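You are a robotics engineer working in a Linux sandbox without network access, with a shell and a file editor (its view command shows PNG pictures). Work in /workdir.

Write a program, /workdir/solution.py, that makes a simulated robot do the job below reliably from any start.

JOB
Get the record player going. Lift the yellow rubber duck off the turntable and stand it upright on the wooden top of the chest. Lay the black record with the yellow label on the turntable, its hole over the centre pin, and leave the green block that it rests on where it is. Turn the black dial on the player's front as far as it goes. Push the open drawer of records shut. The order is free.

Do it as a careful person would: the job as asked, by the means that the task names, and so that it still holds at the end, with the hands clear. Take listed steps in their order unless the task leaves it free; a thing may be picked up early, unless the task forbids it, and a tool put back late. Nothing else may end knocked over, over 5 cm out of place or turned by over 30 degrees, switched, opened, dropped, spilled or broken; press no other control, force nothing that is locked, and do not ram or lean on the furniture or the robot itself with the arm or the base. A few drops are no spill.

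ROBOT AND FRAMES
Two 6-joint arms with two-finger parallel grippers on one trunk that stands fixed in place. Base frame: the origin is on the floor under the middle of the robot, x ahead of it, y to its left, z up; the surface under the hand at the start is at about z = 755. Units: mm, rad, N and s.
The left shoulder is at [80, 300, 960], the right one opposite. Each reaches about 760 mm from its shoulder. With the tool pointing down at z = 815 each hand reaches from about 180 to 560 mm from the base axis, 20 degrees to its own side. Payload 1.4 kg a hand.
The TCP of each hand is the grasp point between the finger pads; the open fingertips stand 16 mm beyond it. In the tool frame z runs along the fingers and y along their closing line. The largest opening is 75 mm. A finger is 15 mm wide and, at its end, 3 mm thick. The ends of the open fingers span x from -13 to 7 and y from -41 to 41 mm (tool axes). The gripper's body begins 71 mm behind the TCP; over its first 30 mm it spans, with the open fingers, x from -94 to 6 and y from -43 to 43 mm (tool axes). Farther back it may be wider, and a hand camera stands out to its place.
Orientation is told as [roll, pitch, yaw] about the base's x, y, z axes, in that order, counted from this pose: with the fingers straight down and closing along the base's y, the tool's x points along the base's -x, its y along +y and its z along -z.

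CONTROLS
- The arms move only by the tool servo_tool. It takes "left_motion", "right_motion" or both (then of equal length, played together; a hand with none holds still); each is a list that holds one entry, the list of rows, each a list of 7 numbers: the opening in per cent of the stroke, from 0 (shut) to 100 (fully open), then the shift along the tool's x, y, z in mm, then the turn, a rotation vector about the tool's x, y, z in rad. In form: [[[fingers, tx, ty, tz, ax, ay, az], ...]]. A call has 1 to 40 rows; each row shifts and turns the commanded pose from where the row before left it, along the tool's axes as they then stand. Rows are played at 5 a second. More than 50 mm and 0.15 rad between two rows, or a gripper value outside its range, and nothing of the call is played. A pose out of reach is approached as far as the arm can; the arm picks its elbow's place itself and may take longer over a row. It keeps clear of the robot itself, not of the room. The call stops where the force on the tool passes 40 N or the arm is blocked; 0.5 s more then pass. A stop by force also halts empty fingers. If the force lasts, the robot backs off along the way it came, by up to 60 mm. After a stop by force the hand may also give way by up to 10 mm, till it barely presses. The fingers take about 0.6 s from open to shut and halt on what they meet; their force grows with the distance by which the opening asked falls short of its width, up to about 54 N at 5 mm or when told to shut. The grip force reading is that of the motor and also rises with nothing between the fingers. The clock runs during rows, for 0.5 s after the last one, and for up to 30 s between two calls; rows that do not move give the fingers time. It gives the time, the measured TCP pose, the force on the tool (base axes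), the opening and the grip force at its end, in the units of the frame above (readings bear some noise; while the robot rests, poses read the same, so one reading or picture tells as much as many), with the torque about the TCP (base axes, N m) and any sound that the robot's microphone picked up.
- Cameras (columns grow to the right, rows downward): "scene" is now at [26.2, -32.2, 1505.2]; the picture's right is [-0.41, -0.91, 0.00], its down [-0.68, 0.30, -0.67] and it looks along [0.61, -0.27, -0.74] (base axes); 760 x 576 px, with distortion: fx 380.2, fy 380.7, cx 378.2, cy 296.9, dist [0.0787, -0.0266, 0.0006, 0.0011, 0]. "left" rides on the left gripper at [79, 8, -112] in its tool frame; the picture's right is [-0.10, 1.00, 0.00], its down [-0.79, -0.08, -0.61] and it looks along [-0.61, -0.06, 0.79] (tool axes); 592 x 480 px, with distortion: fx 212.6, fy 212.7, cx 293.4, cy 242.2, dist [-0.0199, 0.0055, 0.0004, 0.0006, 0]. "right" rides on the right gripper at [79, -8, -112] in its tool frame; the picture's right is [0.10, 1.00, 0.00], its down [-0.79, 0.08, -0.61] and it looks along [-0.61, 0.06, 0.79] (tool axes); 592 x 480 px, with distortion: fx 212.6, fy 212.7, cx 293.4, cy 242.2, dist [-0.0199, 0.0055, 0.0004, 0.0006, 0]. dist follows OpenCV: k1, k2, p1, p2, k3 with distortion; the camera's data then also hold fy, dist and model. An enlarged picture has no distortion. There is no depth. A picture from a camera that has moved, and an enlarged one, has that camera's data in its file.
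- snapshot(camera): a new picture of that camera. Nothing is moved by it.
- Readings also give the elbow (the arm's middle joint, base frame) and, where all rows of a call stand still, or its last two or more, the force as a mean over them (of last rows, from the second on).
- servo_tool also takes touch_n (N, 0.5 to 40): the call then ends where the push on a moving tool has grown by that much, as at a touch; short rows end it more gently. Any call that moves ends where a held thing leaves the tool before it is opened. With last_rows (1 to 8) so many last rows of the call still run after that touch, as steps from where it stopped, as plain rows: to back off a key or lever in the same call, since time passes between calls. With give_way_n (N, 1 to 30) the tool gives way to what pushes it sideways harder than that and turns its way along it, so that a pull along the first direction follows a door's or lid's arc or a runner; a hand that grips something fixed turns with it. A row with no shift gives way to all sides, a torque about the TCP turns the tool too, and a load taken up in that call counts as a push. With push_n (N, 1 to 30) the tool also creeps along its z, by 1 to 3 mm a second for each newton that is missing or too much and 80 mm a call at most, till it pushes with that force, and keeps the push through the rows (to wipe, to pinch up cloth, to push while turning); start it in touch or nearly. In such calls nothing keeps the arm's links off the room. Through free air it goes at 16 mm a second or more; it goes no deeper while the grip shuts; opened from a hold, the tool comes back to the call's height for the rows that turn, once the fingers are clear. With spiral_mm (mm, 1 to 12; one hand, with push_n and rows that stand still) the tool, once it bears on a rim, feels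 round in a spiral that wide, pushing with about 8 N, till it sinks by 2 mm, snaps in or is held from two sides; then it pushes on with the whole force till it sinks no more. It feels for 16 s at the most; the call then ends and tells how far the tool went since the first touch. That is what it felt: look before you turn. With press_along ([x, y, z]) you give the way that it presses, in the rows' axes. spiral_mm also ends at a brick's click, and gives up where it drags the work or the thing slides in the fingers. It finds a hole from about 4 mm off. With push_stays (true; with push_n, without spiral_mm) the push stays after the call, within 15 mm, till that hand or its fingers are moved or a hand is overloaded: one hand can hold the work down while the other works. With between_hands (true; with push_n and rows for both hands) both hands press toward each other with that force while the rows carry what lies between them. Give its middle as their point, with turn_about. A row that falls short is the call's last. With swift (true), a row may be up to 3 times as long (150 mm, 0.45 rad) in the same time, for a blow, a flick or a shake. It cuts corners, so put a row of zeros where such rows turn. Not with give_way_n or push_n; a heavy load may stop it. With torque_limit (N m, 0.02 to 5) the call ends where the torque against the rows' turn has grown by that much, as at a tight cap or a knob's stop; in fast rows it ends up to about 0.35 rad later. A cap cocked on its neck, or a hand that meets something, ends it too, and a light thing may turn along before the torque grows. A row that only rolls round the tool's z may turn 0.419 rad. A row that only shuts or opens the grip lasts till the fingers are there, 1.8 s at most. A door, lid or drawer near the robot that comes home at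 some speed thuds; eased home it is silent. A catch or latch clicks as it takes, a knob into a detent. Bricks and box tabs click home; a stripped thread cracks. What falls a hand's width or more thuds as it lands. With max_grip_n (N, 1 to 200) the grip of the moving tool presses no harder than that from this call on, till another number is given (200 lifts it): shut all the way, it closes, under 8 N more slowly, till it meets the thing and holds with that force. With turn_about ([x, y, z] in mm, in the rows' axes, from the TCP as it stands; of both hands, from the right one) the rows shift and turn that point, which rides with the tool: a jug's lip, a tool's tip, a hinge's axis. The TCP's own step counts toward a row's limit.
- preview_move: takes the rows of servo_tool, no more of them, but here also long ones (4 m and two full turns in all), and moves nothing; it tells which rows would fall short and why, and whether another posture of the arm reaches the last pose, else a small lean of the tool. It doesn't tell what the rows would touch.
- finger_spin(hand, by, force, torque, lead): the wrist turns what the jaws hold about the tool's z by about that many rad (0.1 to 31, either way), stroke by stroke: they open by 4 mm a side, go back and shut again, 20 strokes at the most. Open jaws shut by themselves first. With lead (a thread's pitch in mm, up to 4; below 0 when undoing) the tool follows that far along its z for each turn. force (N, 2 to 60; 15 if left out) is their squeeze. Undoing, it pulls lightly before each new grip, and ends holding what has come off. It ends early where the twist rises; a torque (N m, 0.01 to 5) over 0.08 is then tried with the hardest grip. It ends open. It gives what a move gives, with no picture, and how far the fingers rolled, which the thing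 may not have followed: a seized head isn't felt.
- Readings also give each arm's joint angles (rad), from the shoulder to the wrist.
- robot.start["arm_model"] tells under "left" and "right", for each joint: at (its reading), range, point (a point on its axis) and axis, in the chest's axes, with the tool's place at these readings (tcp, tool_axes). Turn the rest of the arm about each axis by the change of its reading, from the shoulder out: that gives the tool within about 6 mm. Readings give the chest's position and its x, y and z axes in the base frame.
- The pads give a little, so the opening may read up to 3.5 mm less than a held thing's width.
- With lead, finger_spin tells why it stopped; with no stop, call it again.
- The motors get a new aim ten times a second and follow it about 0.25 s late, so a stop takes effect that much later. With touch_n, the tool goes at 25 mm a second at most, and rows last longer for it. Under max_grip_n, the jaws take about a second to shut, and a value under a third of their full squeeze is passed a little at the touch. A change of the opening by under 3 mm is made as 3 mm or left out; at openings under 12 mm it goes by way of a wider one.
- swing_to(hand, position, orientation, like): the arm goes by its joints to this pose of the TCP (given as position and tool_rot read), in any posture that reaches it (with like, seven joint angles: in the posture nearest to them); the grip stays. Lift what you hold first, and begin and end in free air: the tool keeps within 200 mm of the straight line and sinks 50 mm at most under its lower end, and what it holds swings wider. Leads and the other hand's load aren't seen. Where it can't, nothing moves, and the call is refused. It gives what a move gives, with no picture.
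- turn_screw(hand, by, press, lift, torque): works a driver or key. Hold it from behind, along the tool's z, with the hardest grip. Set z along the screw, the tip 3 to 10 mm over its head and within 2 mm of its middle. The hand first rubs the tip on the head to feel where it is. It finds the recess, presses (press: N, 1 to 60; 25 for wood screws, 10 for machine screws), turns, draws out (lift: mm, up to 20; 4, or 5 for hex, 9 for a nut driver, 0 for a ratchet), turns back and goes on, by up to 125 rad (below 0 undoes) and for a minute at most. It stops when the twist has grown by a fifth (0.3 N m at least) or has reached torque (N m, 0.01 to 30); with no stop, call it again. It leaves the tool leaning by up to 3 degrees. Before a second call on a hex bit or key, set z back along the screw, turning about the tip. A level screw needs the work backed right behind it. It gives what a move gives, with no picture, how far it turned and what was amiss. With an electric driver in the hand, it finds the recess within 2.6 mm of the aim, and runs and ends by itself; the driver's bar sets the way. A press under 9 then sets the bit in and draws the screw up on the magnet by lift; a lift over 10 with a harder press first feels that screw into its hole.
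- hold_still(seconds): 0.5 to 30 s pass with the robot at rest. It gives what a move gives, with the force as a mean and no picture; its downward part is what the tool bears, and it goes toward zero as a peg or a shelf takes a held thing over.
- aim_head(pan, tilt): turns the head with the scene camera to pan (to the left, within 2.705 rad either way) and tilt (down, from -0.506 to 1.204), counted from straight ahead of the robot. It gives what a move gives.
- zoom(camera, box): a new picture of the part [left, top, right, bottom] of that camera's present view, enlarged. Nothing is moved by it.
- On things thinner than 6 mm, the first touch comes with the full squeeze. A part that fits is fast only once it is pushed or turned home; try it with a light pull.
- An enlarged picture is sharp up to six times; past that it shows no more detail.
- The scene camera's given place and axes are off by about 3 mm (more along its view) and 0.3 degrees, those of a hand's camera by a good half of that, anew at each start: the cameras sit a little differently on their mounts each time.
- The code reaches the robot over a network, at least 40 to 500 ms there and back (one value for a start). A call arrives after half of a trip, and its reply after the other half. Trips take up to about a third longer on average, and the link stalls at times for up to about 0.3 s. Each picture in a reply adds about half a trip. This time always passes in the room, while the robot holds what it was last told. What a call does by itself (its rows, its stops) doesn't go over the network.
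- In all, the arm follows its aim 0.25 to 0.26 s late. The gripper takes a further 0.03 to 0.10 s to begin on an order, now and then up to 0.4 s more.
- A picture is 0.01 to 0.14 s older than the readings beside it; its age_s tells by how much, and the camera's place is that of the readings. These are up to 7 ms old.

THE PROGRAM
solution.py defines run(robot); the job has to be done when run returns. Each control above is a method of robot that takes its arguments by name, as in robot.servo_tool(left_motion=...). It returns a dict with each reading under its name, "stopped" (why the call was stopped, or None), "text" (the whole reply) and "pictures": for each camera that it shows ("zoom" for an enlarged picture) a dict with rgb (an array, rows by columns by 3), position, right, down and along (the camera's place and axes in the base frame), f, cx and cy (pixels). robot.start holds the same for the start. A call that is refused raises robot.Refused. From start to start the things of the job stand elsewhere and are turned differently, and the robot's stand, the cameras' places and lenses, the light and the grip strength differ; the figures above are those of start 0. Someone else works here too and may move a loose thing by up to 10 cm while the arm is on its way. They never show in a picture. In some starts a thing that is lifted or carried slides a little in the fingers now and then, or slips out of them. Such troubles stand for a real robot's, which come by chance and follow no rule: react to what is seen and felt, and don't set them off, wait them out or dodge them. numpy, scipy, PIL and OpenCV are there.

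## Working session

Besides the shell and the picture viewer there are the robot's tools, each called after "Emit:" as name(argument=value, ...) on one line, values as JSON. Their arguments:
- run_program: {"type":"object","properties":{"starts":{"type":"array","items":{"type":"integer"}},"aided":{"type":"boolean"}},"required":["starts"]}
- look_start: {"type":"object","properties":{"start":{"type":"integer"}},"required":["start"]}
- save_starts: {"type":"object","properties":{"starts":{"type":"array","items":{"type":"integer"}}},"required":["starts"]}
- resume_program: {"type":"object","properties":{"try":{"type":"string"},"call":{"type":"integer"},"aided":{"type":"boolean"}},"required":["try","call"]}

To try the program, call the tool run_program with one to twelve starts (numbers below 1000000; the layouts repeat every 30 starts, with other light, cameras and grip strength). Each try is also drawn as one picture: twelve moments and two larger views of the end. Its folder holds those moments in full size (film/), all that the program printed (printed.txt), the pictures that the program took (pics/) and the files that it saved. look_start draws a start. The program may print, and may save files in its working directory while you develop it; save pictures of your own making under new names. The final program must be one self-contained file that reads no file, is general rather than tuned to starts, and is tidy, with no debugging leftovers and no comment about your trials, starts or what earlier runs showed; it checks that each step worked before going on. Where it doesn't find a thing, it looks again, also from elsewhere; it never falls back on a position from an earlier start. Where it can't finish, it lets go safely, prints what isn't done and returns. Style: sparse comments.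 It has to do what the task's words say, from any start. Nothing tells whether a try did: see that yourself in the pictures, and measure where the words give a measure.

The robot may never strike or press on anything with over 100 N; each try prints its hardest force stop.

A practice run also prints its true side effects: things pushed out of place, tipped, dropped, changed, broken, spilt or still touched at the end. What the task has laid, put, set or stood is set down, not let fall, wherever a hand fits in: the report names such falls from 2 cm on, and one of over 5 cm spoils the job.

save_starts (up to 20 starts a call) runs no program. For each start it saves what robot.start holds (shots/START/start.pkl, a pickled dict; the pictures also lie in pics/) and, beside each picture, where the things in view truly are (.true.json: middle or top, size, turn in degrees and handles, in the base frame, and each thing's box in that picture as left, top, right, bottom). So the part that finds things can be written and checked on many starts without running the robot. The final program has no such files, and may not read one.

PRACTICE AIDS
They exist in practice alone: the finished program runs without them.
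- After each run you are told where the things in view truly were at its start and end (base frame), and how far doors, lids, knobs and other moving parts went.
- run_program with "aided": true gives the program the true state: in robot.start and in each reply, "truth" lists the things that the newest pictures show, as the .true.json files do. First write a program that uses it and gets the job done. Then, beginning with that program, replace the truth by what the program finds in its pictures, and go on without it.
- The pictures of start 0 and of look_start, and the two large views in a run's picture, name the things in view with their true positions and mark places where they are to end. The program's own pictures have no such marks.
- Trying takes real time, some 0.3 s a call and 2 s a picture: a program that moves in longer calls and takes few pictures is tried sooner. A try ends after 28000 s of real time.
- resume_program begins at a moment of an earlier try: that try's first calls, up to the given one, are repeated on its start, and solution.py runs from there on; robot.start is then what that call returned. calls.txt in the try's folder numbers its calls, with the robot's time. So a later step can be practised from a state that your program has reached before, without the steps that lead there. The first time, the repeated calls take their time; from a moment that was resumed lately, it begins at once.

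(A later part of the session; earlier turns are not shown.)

```bash
cd /workdir/dev && cat mk.sh && cat src/a_arm.py
```

```text
#!/bin/bash
cd /workdir/dev; cat src/a_arm.py src/b_see.py src/c_job.py > main.py; cat main.py "$@" > ../solution.py
"""Gets the record player going: duck off, record on, drawer shut, dial turned.

Work is planned in the player's frame: origin on the chest top under the centre
pin, x to the right seen from the front, y towards the wall, z up (mm).
"""
import cv2
import numpy as np
from scipy.ndimage import binary_fill_holes, gaussian_filter1d
from scipy.optimize import least_squares
from scipy.spatial.transform import Rotation as Rot

rad = np.radians
EYE = np.eye(3)
RIGHT, BACK, UP = EYE


class Hitch(Exception):
    """A step did not go as planned."""


def unit(v):
    return v / np.linalg.norm(v, axis=-1, keepdims=True)


def turn(vector):
    return Rot.from_rotvec(vector).as_matrix()


def angle_between(a, b):
    return Rot.from_matrix(np.swapaxes(a, -1, -2) @ b).magnitude()


def combinations(*values):
    return [g.ravel() for g in np.meshgrid(*values, indexing='ij')]


def tool_axes(heading, pitch, roll):
    """Fingers along heading, pitched down; at roll 0 the camera hangs underneath."""
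    heading, pitch, roll = np.broadcast_arrays(heading, pitch, roll)
    z = np.stack([np.cos(heading) * np.cos(pitch), np.sin(heading) * np.cos(pitch), -np.sin(pitch)], -1)
    level = np.stack([-np.sin(heading), np.cos(heading), 0 * heading], -1)
    x = np.cos(roll)[..., None] * np.cross(level, z) + np.sin(roll)[..., None] * level
    return np.stack([x, np.cross(z, x), z], -1)


# ---------------------------------------------------------------- arms

SIDE = {'left': 1., 'right': -1.}
LOW = np.array([-2.583, -1.536, 0.035, -1.536, 0.035, -2.059])
HIGH = np.array([3.019, 2.059, 3.054, 1.536, 3.107, 2.059])
FRICTION = np.array([0.004, 0.012, 0.008, 0.005, 0.006, 0.005])
UPPER, FORE, BEND = 264., np.hypot(245, 60), np.arctan2(60, 245)
WRIST, HAND, OFFSET, STROKE = 74., 166.3, 44., 75.


def forward(side, q):
    """TCP, tool axes and the points along the arm, in the base frame."""
    a = -side * q[..., 0]
    out = np.stack([np.cos(a), np.sin(a), 0 * a], -1)

    def dipped(t):
        return np.cos(t)[..., None] * out - np.sin(t)[..., None] * UP

    fore = q[..., 1] + q[..., 2] - np.pi / 2
    pitch = fore + q[..., 3]
    shoulder = np.array([60, 300 * side, 960]) + 20 * out
    elbow = shoulder + UPPER * dipped(q[..., 1] - np.pi / 2)
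    knuckle = elbow + FORE * dipped(fore - BEND)
    wrist = knuckle + WRIST * dipped(pitch)
    yaw, roll = side * (q[..., 4:5] - np.pi / 2), -side * q[..., 5:6]
    under = dipped(pitch + np.pi / 2)
    z = np.cos(yaw) * dipped(pitch) + np.sin(yaw) * np.cross(UP, out)
    x = np.cos(roll) * under + np.sin(roll) * np.cross(z, under)
    axes = np.stack([x, np.cross(z, x), z], -1)
    return wrist + HAND * z + OFFSET * x, axes, (shoulder, elbow, knuckle, wrist, under)


def inverse(side, p, axes):
    """Joint angles for a pose, and the reach that is left over."""
    x, z = axes[..., 0], axes[..., 2]
    wrist = p - HAND * z - OFFSET * x - [60, 300 * side, 960]
    a = np.arctan2(wrist[..., 1], wrist[..., 0])
    out = np.stack([np.cos(a), np.sin(a), 0 * a], -1)
    yaw = np.arcsin(np.clip((z * np.cross(UP, out)).sum(-1), -1, 1))
    pitch = np.arctan2(-z[..., 2], (z * out).sum(-1))
    ahead = (wrist * out).sum(-1) - 20 - WRIST * np.cos(pitch)
    above = wrist[..., 2] + WRIST * np.sin(pitch)
    span = np.hypot(ahead, above)
    bend = np.arccos(np.clip((span ** 2 - UPPER ** 2 - FORE ** 2) / (2 * UPPER * FORE), -1, 1))
    lean = np.arctan2(ahead, above) - np.arctan2(FORE * np.sin(bend), UPPER + FORE * np.cos(bend))
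    under = -np.sin(pitch)[..., None] * out - np.cos(pitch)[..., None] * UP
    roll = np.arctan2((x * np.cross(z, under)).sum(-1), (x * under).sum(-1))
    q = [-side * a, lean, bend + BEND, pitch - lean - bend - BEND + np.pi / 2, np.pi / 2 + side * yaw, -side * roll]
    return np.stack(q, -1), UPPER + FORE - span


def joint_margin(q):
    return np.minimum(q - LOW, HIGH - q).min(-1)


def gripper_balls(side, width):
    """Rows of x, y, z, radius in tool axes, and 1 for what is meant to touch things."""
    balls = [(-OFFSET, 0, z, 30, 0) for z in (-105, -125, -145, -166)]
    balls += [(-86, 0, -105, 14, 0), (79, 8 * side, -121, 17, 0)]
    balls += [(x, 8 * side, -131, 8, 0) for x in (5, 30, 55)]
    for s in (1, -1):
        for z, back, thick in ((12, -7, 3), (-8, -22, 5), (-28, -43, 9), (-45, -63, 17), (-62, -88, 25)):
            balls += [(x, s * (width + thick) / 2, z, thick / 2, z > -30) for x in np.linspace(back, 5, 2 - back // 30)]
        balls += [(x, s * 37, z, 6, 0) for x in (-89, -59, -29, 1) for z in (-76, -87)]
    return np.array(balls, float)


class Arm:
    """Poses given to and by an arm are true ones: the readings plus shift and twist."""

    def __init__(self, robot, name):
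        self.robot, self.name, self.side = robot, name, SIDE[name]
        self.reply = robot.start
        self.origin, self.frame = np.zeros(3), EYE
        self.lag = np.zeros(6)
        self.opening = STROKE
        self.load = None
        self.forget()

    def forget(self):
        self.shift, self.twist, self.sighted = np.zeros(3), EYE, False

    @property
    def q(self):
        return np.array(self.reply[self.name + '_joint angles'])[[0, 1, 3, 4, 5, 6]]

    @property
    def width(self):
        return self.reply[self.name + '_width']

    @property
    def shoulder(self):
        return (np.array([60, 300 * self.side, 960]) - self.origin) @ self.frame

    def true(self, p, axes):
        return (p - self.origin) @ self.frame + self.shift, self.twist @ self.frame.T @ axes

    def pose(self, q=None):
        return self.true(*forward(self.side, self.q if q is None else q)[:2])

    def solve(self, p, axes):
        return inverse(self.side, self.origin + (p - self.shift) @ self.frame.T, self.frame @ self.twist.T @ axes)

    def correct(self, p, axes):
        read, read_axes = self.pose()
        self.shift, self.twist, self.sighted = self.shift + p - read, axes @ read_axes.T @ self.twist, True

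    def balls(self, q, opening=None, load=None, whole=False):
        """Centres, radii and touch flags of balls that cover the arm and its load."""
        p, axes, (shoulder, elbow, knuckle, wrist, under) = forward(self.side, q)
        p, axes = self.true(p, axes)
        hand = gripper_balls(self.side, self.opening if opening is None else opening)
        load = self.load if load is None else load
        if load is not None:
            hand = np.vstack([hand, np.c_[load, np.ones(len(load))]])
        links = [(wrist - 38 * under, 33), (wrist - 62 * under, 33), ((wrist + knuckle) / 2, 36)]
        links += [(knuckle + (elbow - knuckle) * t, 40) for t in (0, .2, .4, .6)]
        if whole:
            links += [(elbow + (end - elbow) * t, 58) for end in (shoulder, knuckle) for t in np.linspace(0, 1, 7)]
        centres = p[..., None, :] + hand[:, :3] @ np.swapaxes(axes, -1, -2)
        joints = (np.stack([c for c, _ in links], -2) - self.origin) @ self.frame
        return (np.concatenate([centres, joints], -2), np.r_[hand[:, 3], [r for _, r in links]],
                np.r_[hand[:, 4], np.zeros(len(links))] > 0)

    def send(self, rows, **options):
        rows = [[float(v) for v in (100 * self.opening / STROKE, *row)] for row in rows]
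        try:
            self.reply = self.robot.servo_tool(**{self.name + '_motion': [rows]}, **options)
        except self.robot.Refused as refusal:
            raise Hitch(f'a move was refused: {refusal}')
        return self.reply['stopped']

    def grip(self, opening, **options):
        self.opening = opening
        self.send([np.zeros(6)], **options)

    def between(self, start, goal, step):
        p, axes, _ = forward(self.side, np.linspace(start, goal, 9))
        length = 8 * np.linalg.norm(np.diff(p, axis=0), axis=1).max()
        sweep = 8 * angle_between(axes[:-1], axes[1:]).max()
        count = int(max(length, 300 * sweep, 250 * np.abs(goal - start).max()) / step) + 1
        return list(np.linspace(start, goal, count + 1)[1:])

    def follow(self, path, step=30., may_stop=False, **options):
        """Goes through joint waypoints, leading each joint by its friction."""
        last, lag = self.q, self.lag
        aims = [last - lag]
        for goal in path:
            for q in self.between(last, goal, step):
                lag = np.clip(lag - 6 * (q - last), -FRICTION, FRICTION)
                aims += self.between(aims[-1], np.clip(q - lag, LOW + 0.003, HIGH - 0.003), 42)
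                last = q
        p, axes, _ = forward(self.side, np.array(aims))
        rows = [np.r_[a.T @ d, Rot.from_matrix(a.T @ b).as_rotvec()]
                for d, a, b in zip(np.diff(p, axis=0), axes, axes[1:])]
        for i in range(0, len(rows), 40):
            stopped = self.send(rows[i:i + 40], **options)
            if stopped:
                self.lag = np.zeros(6)
                if may_stop:
                    return stopped
                raise Hitch(f'the {self.name} arm was stopped: {stopped}')
        self.lag = np.clip(self.q - aims[-1], -FRICTION, FRICTION)

    def settle(self, q, within):
        for _ in range(3):
            (p, axes), (goal, goal_axes) = self.pose(), self.pose(q)
            if np.linalg.norm(p - goal) + 60 * angle_between(axes, goal_axes) < within:
                break
            self.follow([q], 10)

    def line(self, goal, goal_axes=None, step=15., within=None, **options):
        p, axes = self.pose()
        swing = Rot.from_matrix((axes if goal_axes is None else goal_axes) @ axes.T).as_rotvec()
        count = int(max(np.linalg.norm(goal - p), 300 * np.linalg.norm(swing)) / step) + 1
        t = np.linspace(0, 1, count + 1)[1:, None]
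        path, slack = self.solve(p + t * (goal - p), turn(t * swing) @ axes)
        if slack[-1] < -15 or joint_margin(path[-1]) < -0.08:
            raise Hitch('a pose is out of reach')
        path = np.clip(path, LOW + 0.01, HIGH - 0.01)
        if np.abs(np.diff(np.vstack([self.q, path]), axis=0)).max() > 0.6:
            path = path[-1:]
        stopped = self.follow(path, step * 1.2, **options)
        if within and not stopped:
            self.settle(path[-1], within)
        return stopped
```

```bash
cd /workdir/dev && cat src/b_see.py
```

```text
# ---------------------------------------------------------------- the things

DECK, MAT, BLOCK = 70.4, 84., 60.
RECORD, LABEL, HOLE = 87.5, 43.9, 19.
DIAL = np.array([145., -146., 40.])
DRAWER_FRONT = -156.
DUCK = np.array([[-3., 0., 20.3, 34., 35.5, 20.2], [15.4, 0., 53.6, 20.4, 20.4, 20.8], [-29., 0., 23., 12., 27., 16.]])
HEAD = DUCK[1, :3]


def outline(corners, face, step):
    """Edge points of a bright patch: place, tangent, way to the bright side, surface normal."""
    corners, rows = np.array(corners, float), []
    for a, b in zip(corners, np.roll(corners, -1, 0)):
        along, count = unit(b - a), max(3, int(np.linalg.norm(b - a) / step))
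        inward = np.cross(face, along)
        inward *= np.sign(inward @ (corners.mean(0) - a))
        rows += [[a + (b - a) * (i + .5) / count, along, inward, face] for i in range(count)]
    return np.array(rows)


def ring(radius, z, bright_side, count):
    a = (np.arange(count) + .5) * 2 * np.pi / count
    out = np.stack([np.cos(a), np.sin(a), 0 * a], 1)
    return np.stack([radius * out + z * UP, np.cross(UP, out), bright_side * out, np.tile(UP, (count, 1))], 1)


def front_patch(x0, x1, z0, z1, y, step):
    return outline([(x0, y, z0), (x1, y, z0), (x1, y, z1), (x0, y, z1)], -BACK, step)


PLAYER_EDGES = np.concatenate([
    outline([(-120.3, -125.1, DECK), (200.1, -125.1, DECK), (200.1, 125.1, DECK), (-120.3, 125.1, DECK)], UP, 7),
    ring(96, MAT, 1, 100), front_patch(-110.2, 80.3, 19.6, 60.4, -135.6, 6)])
LABEL_EDGES = np.concatenate([ring(LABEL, 0, -1, 80), ring(HOLE, 0, 1, 30)])


def floor_under(p):
    if np.hypot(p[0], p[1]) < 100:
        return MAT
    return DECK if -130 < p[0] < 210 and abs(p[1]) < 135 else 0.


def over_chest(p, inset=0.):
    return -208 + inset < p[0] < 668 - inset and -165 + inset < p[1] < 268 - inset


def box_distance(points, low, high):
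    d = np.maximum(np.array(low) - points, points - np.array(high))
    return np.linalg.norm(np.maximum(d, 0), axis=-1) + np.minimum(d.max(-1), 0)


def post_distance(points, centre, radius, bottom, top):
    flat = np.stack([np.linalg.norm(points[..., :2] - centre[:2], axis=-1), points[..., 2]], -1)
    return box_distance(flat, (-radius, bottom), (radius, top))


# ---------------------------------------------------------------- seeing

def sample(image, uv):
    flat = np.asarray(uv, np.float32).reshape(-1, 2)
    grid = np.concatenate([flat, np.zeros((-len(flat) % 512, 2), np.float32)]).reshape(-1, 512, 2)
    out = cv2.remap(image, grid, None, cv2.INTER_LINEAR)
    return out.reshape(-1, *image.shape[2:])[:len(flat)].reshape(*uv.shape[:-1], *image.shape[2:])


class View:
    """A picture with its camera; free is 0 where the robot hides the room."""

    def __init__(self, picture, white=None):
        rgb = picture['rgb'].astype(np.float32)
        if white is None:
            pixels = rgb[::4, ::4].reshape(-1, 3)
            pale = pixels[pixels.min(1) >= np.percentile(pixels.min(1), 65)]
            white = np.median(pale, 0) + 1
        self.white = white / white.mean()
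        self.rgb = cv2.GaussianBlur(rgb / self.white, (0, 0), 0.6)
        self.grey = np.ascontiguousarray(self.rgb[..., 1])
        self.chroma = np.maximum(self.rgb[..., :2].min(2) - self.rgb[..., 2], 0)
        self.yellow = self.chroma / (self.rgb.max(2) + 15)
        self.position = np.array(picture['position'], float)
        self.axes = np.array([picture['right'], picture['down'], picture['along']], float).T
        self.focal = np.array([picture['f'], picture.get('fy', picture['f'])])
        self.centre = np.array([picture['cx'], picture['cy']])
        self.dist = np.array(picture.get('dist', [0] * 5), float)
        self.size = np.array(rgb.shape[1::-1])
        self.free = np.ones(rgb.shape[:2], np.float32)

    def project(self, points):
        d = (points - self.position) @ self.axes
        x, y = (np.clip(d[..., i] / np.maximum(d[..., 2], 1), -2.5, 2.5) for i in (0, 1))
        r, (k1, k2, p1, p2, _) = x * x + y * y, self.dist
        s = 1 + k1 * np.minimum(r, 2.5) + k2 * np.minimum(r, 2.5) ** 2
        bent = [x * s + 2 * p1 * x * y + p2 * (r + 2 * x * x), y * s + p1 * (r + 2 * y * y) + 2 * p2 * x * y]
        return self.centre + self.focal * np.stack(bent, -1)

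    def rays(self, uv):
        flat = (np.asarray(uv, float).reshape(-1, 1, 2) - self.centre) / self.focal
        xy = cv2.undistortPoints(flat, EYE, self.dist).reshape(-1, 2)
        return unit(np.c_[xy, np.ones(len(xy))] @ self.axes.T)

    def at_height(self, ray, z):
        return self.position + ray * (z - self.position[2]) / min(ray[2], -1e-3)

    def hide_balls(self, centres, radii):
        depth = (centres - self.position) @ self.axes[:, 2]
        for uv, d, r in zip(self.project(centres), depth, radii):
            if d > 100:
                cv2.circle(self.free, (int(uv[0]), int(uv[1])), int(self.focal[0] * (r + 4) / d), 0, -1)

    def hide_gripper(self, p, axes, width):
        parts = [[(x, y, z) for x in (-96, 8) for y in (-43, 43) for z in (-69, -95)],
                 [(x, y, z) for x in (-76, -12) for y in (-31, 31) for z in (-90, -150)]]
        finger = ((13, -8, 4), (-28, -45, 10), (-58, -90, 27), (-78, -96, 28))
        for s in (1, -1):
            for pair in zip(finger, finger[1:]):
                parts.append([(x, s * (width / 2 + y), z) for z, back, t in pair for x in (back, 10) for y in (-1, t)])
        for part in parts:
            hull = cv2.convexHull(self.project(p + np.array(part) @ axes.T).astype(np.int32))
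            cv2.fillConvexPoly(self.free, hull, 0)
        self.free = cv2.erode(self.free, np.ones((int(self.focal[0] / 100) * 2 + 1,) * 2))

    def yellow_blobs(self, level):
        """Pixel lists of the yellow patches, largest first."""
        mask = (self.yellow > level) & (self.chroma > 14) & (self.free > 0)
        mask = cv2.morphologyEx(mask.astype(np.uint8), cv2.MORPH_CLOSE, np.ones((3, 3)))
        _, labels, stats, _ = cv2.connectedComponentsWithStats(mask)
        order = [i for i in np.argsort(-stats[:, 4]) if i and stats[i, 4] > 30]
        return [np.argwhere(labels == i)[:, ::-1] for i in order[:25]]


class EdgeFit:
    """Moves an edge model, by a turn about pivot and a shift, onto the edges of a picture."""

    def __init__(self, view, image, free, edges, pivot, sigma):
        self.view, self.image, self.free, self.edges = view, image, free, edges
        self.pivot, self.sigma = pivot, np.array(sigma, float)
        self.x, self.support, self.seen = np.zeros(6), 0., 0

    def move(self, points, x=None):
        x = self.x if x is None else x
        return (points - self.pivot) @ np.swapaxes(turn(x[..., :3]), -1, -2) + (self.pivot + x[..., 3:])[..., None, :]

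    def undo(self, p, axes):
        back = turn(-self.x[:3])
        return self.pivot + back @ (p - self.pivot - self.x[3:]), back @ axes

    def visible(self, x):
        view, points = self.view, self.move(self.edges[:, 0], x)
        along, inward, face = (self.edges[:, i] @ turn(x[:3]).T for i in (1, 2, 3))
        uv, sight = view.project(points), unit(points - view.position)
        tangent = unit(view.project(points + 0.5 * along) - uv + 1e-9)
        normal = tangent[:, ::-1] * [-1, 1]
        normal *= np.sign(((view.project(points + 0.5 * inward) - uv) * normal).sum(1))[:, None]
        ok = (sight @ view.axes[:, 2] > 0.4) & ((sight * face).sum(1) < -0.02)
        ok &= (uv > 3).all(1) & (uv < view.size - 4).all(1) & (sample(self.free, uv) > 0.99)
        return self.edges[ok, 0], uv[ok], tangent[ok], normal[ok]

    def offsets(self, uv, tangent, normal, reach):
        blur = max(0.8, reach / 6)
        s = np.arange(-reach - 3, reach + 3.01, 0.5)
        line = uv[:, None] + normal[:, None] * s[:, None]
        profile = np.mean([sample(self.image, line + k * tangent[:, None]) for k in (-1.5, 0, 1.5)], 0)
        slope = 2 * gaussian_filter1d(profile, 2 * blur, order=1, axis=1)
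        contrast = slope / (gaussian_filter1d(profile, 3 * blur, axis=1) + 12)
        peak = (slope >= np.roll(slope, 1, 1)) & (slope > np.roll(slope, -1, 1)) & (np.abs(s) <= reach)
        score = peak * np.minimum(contrast, 0.15 + 0.2 * contrast) * np.exp(-0.5 * (s / reach) ** 2)
        k, i = np.arange(len(uv)), np.clip(score.argmax(1), 1, len(s) - 2)
        a, b, c, found = slope[k, i - 1], slope[k, i], slope[k, i + 1], score[k, i] > 0
        offset = s[i] + found * 0.25 * (a - c) / np.minimum(a - 2 * b + c, -1e-6)
        return offset, found * np.clip((contrast[k, i] - 0.02) / 0.04, 0, 1)

    def polish(self, x, reaches):
        steps = np.array([1e-4] * 3 + [0.02] * 3)
        for reach in reaches:
            points, uv, tangent, normal = self.visible(x)
            if len(points) < 8:
                return x, 0., 0
            offset, trust = self.offsets(uv, tangent, normal, reach)
            jacobian = ((self.view.project(self.move(points, x + np.diag(steps))) - uv) * normal).sum(-1).T / steps
            change = np.zeros(6)
            for k in range(1, 7):
                weight = trust / 4 / (1 + ((offset - jacobian @ change) / max(0.5, reach * 0.6 ** k)) ** 2) ** 2
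                change = np.linalg.solve(jacobian.T @ (jacobian * weight[:, None]) + np.diag(self.sigma ** -2),
                                         jacobian.T @ (weight * offset) - x / self.sigma ** 2)
            x = x + change
        return x, (trust * np.exp(-0.5 * (offset - jacobian @ change) ** 2)).sum(), len(points)

    def search(self, tries=3000, blur=3.5, reaches=(8, 5, 3, 2, 2)):
        points, _, _, normal = (part[::2] for part in self.visible(np.zeros(6)))
        if len(points) < 4:
            return self
        smooth = cv2.GaussianBlur(np.log(self.image + 15), (0, 0), blur)
        slope = np.dstack([cv2.Sobel(smooth, cv2.CV_32F, 1, 0), cv2.Sobel(smooth, cv2.CV_32F, 0, 1)]) * blur / 8
        slope *= (self.free / (np.linalg.norm(slope, axis=2) + 0.1))[..., None]
        random = np.random.default_rng(0)

        def rate(x):
            match = (sample(slope, self.view.project(self.move(points, x))) * normal).sum(-1)
            return np.maximum(match, -0.1).mean(1) - 0.004 * ((x / self.sigma) ** 2).sum(1)

        x = random.normal(size=(tries, 6)) * self.sigma
        x = x[np.argsort(-rate(x))[:24]]
        for scale in (.3, .2, .12):
            near = x[:, None] + random.normal(size=(24, 40, 6)) * self.sigma * scale * (np.arange(40) > 0)[:, None]
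            x = near[np.arange(24), rate(near.reshape(-1, 6)).reshape(24, 40).argmax(1)]
        fits = [self.polish(guess, reaches) for guess in [np.zeros(6), *x[np.argsort(-rate(x))[:5]]]]
        self.x, self.support, self.seen = max(fits, key=lambda f: f[1] - 0.5 * ((f[0] / self.sigma) ** 2).sum())
        return self


def placed(edges, origin, axes):
    edges = edges @ axes.T
    edges[:, 0] += origin
    return edges


def fit_player(view, pivot, sigma, origin=np.zeros(3), axes=EYE, **options):
    free = view.free * (cv2.dilate(view.yellow, np.ones((5, 5))) < 0.36)
    return EdgeFit(view, view.grey, free, placed(PLAYER_EDGES, origin, axes), pivot, sigma).search(**options)


def find_player(view, top, cell=8.):
    """Matches the pale deck, dark mat and wooden rim in a plan view; returns support, origin, axes."""
    xs, ys = np.arange(-400, 1250, cell), np.arange(-1200, 1200, cell)
    plan = np.stack([*np.meshgrid(xs, ys), np.full((len(ys), len(xs)), top + 76)], -1)
    ahead = unit(plan - view.position) @ view.axes[:, 2] > 0.55
    colour = np.log(sample(view.rgb, view.project(plan)) * ahead[..., None] + 15)
    light, red = colour[..., 1], colour[..., 0] - colour[..., 1]
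    gx, gy = np.meshgrid(*[np.arange(-34, 35) * cell] * 2)
    radius, guesses = np.hypot(gx, gy), []

    def mean(image, mask):
        return cv2.filter2D(image, -1, (mask / mask.sum()).astype(np.float32))

    dark = mean(light, (radius < 90) & (radius > 45))
    for a in rad(np.arange(0, 360, 5)):
        x, y = gx * np.cos(a) + gy * np.sin(a), gy * np.cos(a) - gx * np.sin(a)
        outside = np.maximum(np.abs(x - 40) - 160, np.abs(y) - 125)
        deck, rim = (outside < -4) & (radius > 106), (outside > 4) & (outside < 30) & (y < 110)
        pale = mean(light, deck)
        spread = np.sqrt(np.maximum(mean(light * light, deck) - pale * pale, 0))
        score = pale - np.maximum(dark, mean(light, rim)) - 0.7 * spread
        score += 2 * np.minimum(mean(red, rim) - mean(red, deck), 0.3)
        i, j = np.unravel_index(score.argmax(), score.shape)
        guesses.append((score[i, j], np.array([xs[j], ys[i], top]), turn(a * UP)))
    found = []
    for sector in range(0, 72, 9):
        _, origin, axes = max(guesses[sector:sector + 9], key=lambda g: g[0])
        fit = fit_player(view, origin, [.003, .003, .06, 10, 10, 6], origin, axes, tries=600, blur=2.)
        found.append((fit.support, origin + fit.x[3:], turn(fit.x[2] * UP) @ axes))
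    return max(found, key=lambda f: f[0])


def duck_cover(view, rays, place, axes, softness):
    """How far each ray meets the duck, from 0 to 1."""
    eye, local, depth = (view.position - place) @ axes, rays @ axes, []
    for part in DUCK:
        a, b = (eye - part[:3]) / part[3:], unit(local / part[3:])
        depth.append((1 - np.sqrt(np.maximum(a @ a - (b @ a) ** 2, 0))) * part[3:].mean())
    return 0.5 + 0.5 * np.tanh(np.max(depth, 0) / softness)


def fit_duck(view, guess, sigma, yaws):
    """Fits the upright duck's outline to the yellow around guess; returns overlap, place, yaw."""
    middle = guess + 35 * UP
    sight = unit(middle - view.position)
    across = unit(np.cross(sight, UP))
    a, b = combinations(*[np.linspace(-75, 75, 56)] * 2)
    points = middle + np.outer(a, across) + np.outer(b, np.cross(sight, across))
    uv = view.project(points)
    yellow, free = sample(view.yellow, uv), sample(view.free, uv) > 0.99
    level = np.percentile(yellow * free, 92)
    if level < 0.25:
        return 0., guess, 0.
    target = np.clip((yellow / level - 0.55) * 4 + 0.5, 0, 1)
    filled = binary_fill_holes(target.reshape(56, 56) > 0.5).ravel()
    target = np.where(filled & (target < 0.5), 1, target)[free]
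    rays = unit(points[free] - view.position)

    def cover(x, softness):
        return duck_cover(view, rays, guess + x[:3], turn(x[3] * UP), softness)

    def solve(x, softness):
        return least_squares(lambda x: np.r_[cover(x, softness) - target, x[:3] / sigma], x,
                             x_scale=[1, 1, 1, .05], diff_step=None, max_nfev=12)

    rough = sorted((solve(np.array([0, 0, 0, yaw]), 3.) for yaw in yaws), key=lambda r: r.cost)
    x = min((solve(r.x, 1.5) for r in rough[:3]), key=lambda r: r.cost).x
    model = cover(x, 1.)
    return np.minimum(model, target).sum() / max(np.maximum(model, target).sum(), 450), guess + x[:3], x[3]


def find_duck(view):
    found = [(0., None, 0.)]
    for blob in view.yellow_blobs(0.3):
        ray = unit(view.rays(blob).mean(0))
        for floor in (MAT, DECK, 0.):
            guess = view.at_height(ray, floor + 32) - 32 * UP
            area = len(blob) * (np.linalg.norm(guess - view.position) / view.focal[0]) ** 2
            if over_chest(guess) and floor_under(guess) == floor and 1200 < area < 20000:
                found.append(fit_duck(view, guess, [15, 15, 1], rad(np.arange(0, 360, 45))))
    return max(found, key=lambda f: f[0])


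def fit_label(view, guess, sigma, axes=EYE, **options):
    """Returns the share of the label's edge that was found, its centre and its normal."""
    fit = EdgeFit(view, view.chroma, view.free, placed(LABEL_EDGES, guess, axes), guess, sigma).search(**options)
    return fit.support / len(LABEL_EDGES), guess + fit.x[3:], turn(fit.x[:3]) @ axes[:, 2]


def find_label(view, heights=()):
    """Tries each yellow patch as the label, as far off as its width or one of the heights tells."""
    found = [(0., None, UP)]
    for blob in view.yellow_blobs(0.2):
        rays = view.rays(blob)
        ray = unit(rays.mean(0))
        across = unit(np.cross(ray, UP))
        low, high = np.percentile(np.arctan2(rays @ across, rays @ ray), [0.5, 99.5])
        by_width = view.position + unit(ray + across * (low + high) / 2) * 0.97 * LABEL / np.sin((high - low) / 2 + 1e-4)
        if not -120 < by_width[2] < 200:
            continue
        for guess in [view.at_height(ray, z) for z in heights] or [by_width]:
            if over_chest(guess, -30):
                found.append(fit_label(view, guess, [.04, .04, .001, 6, 6, 6], tries=500, blur=2.))
    return max(found, key=lambda f: f[0])
```

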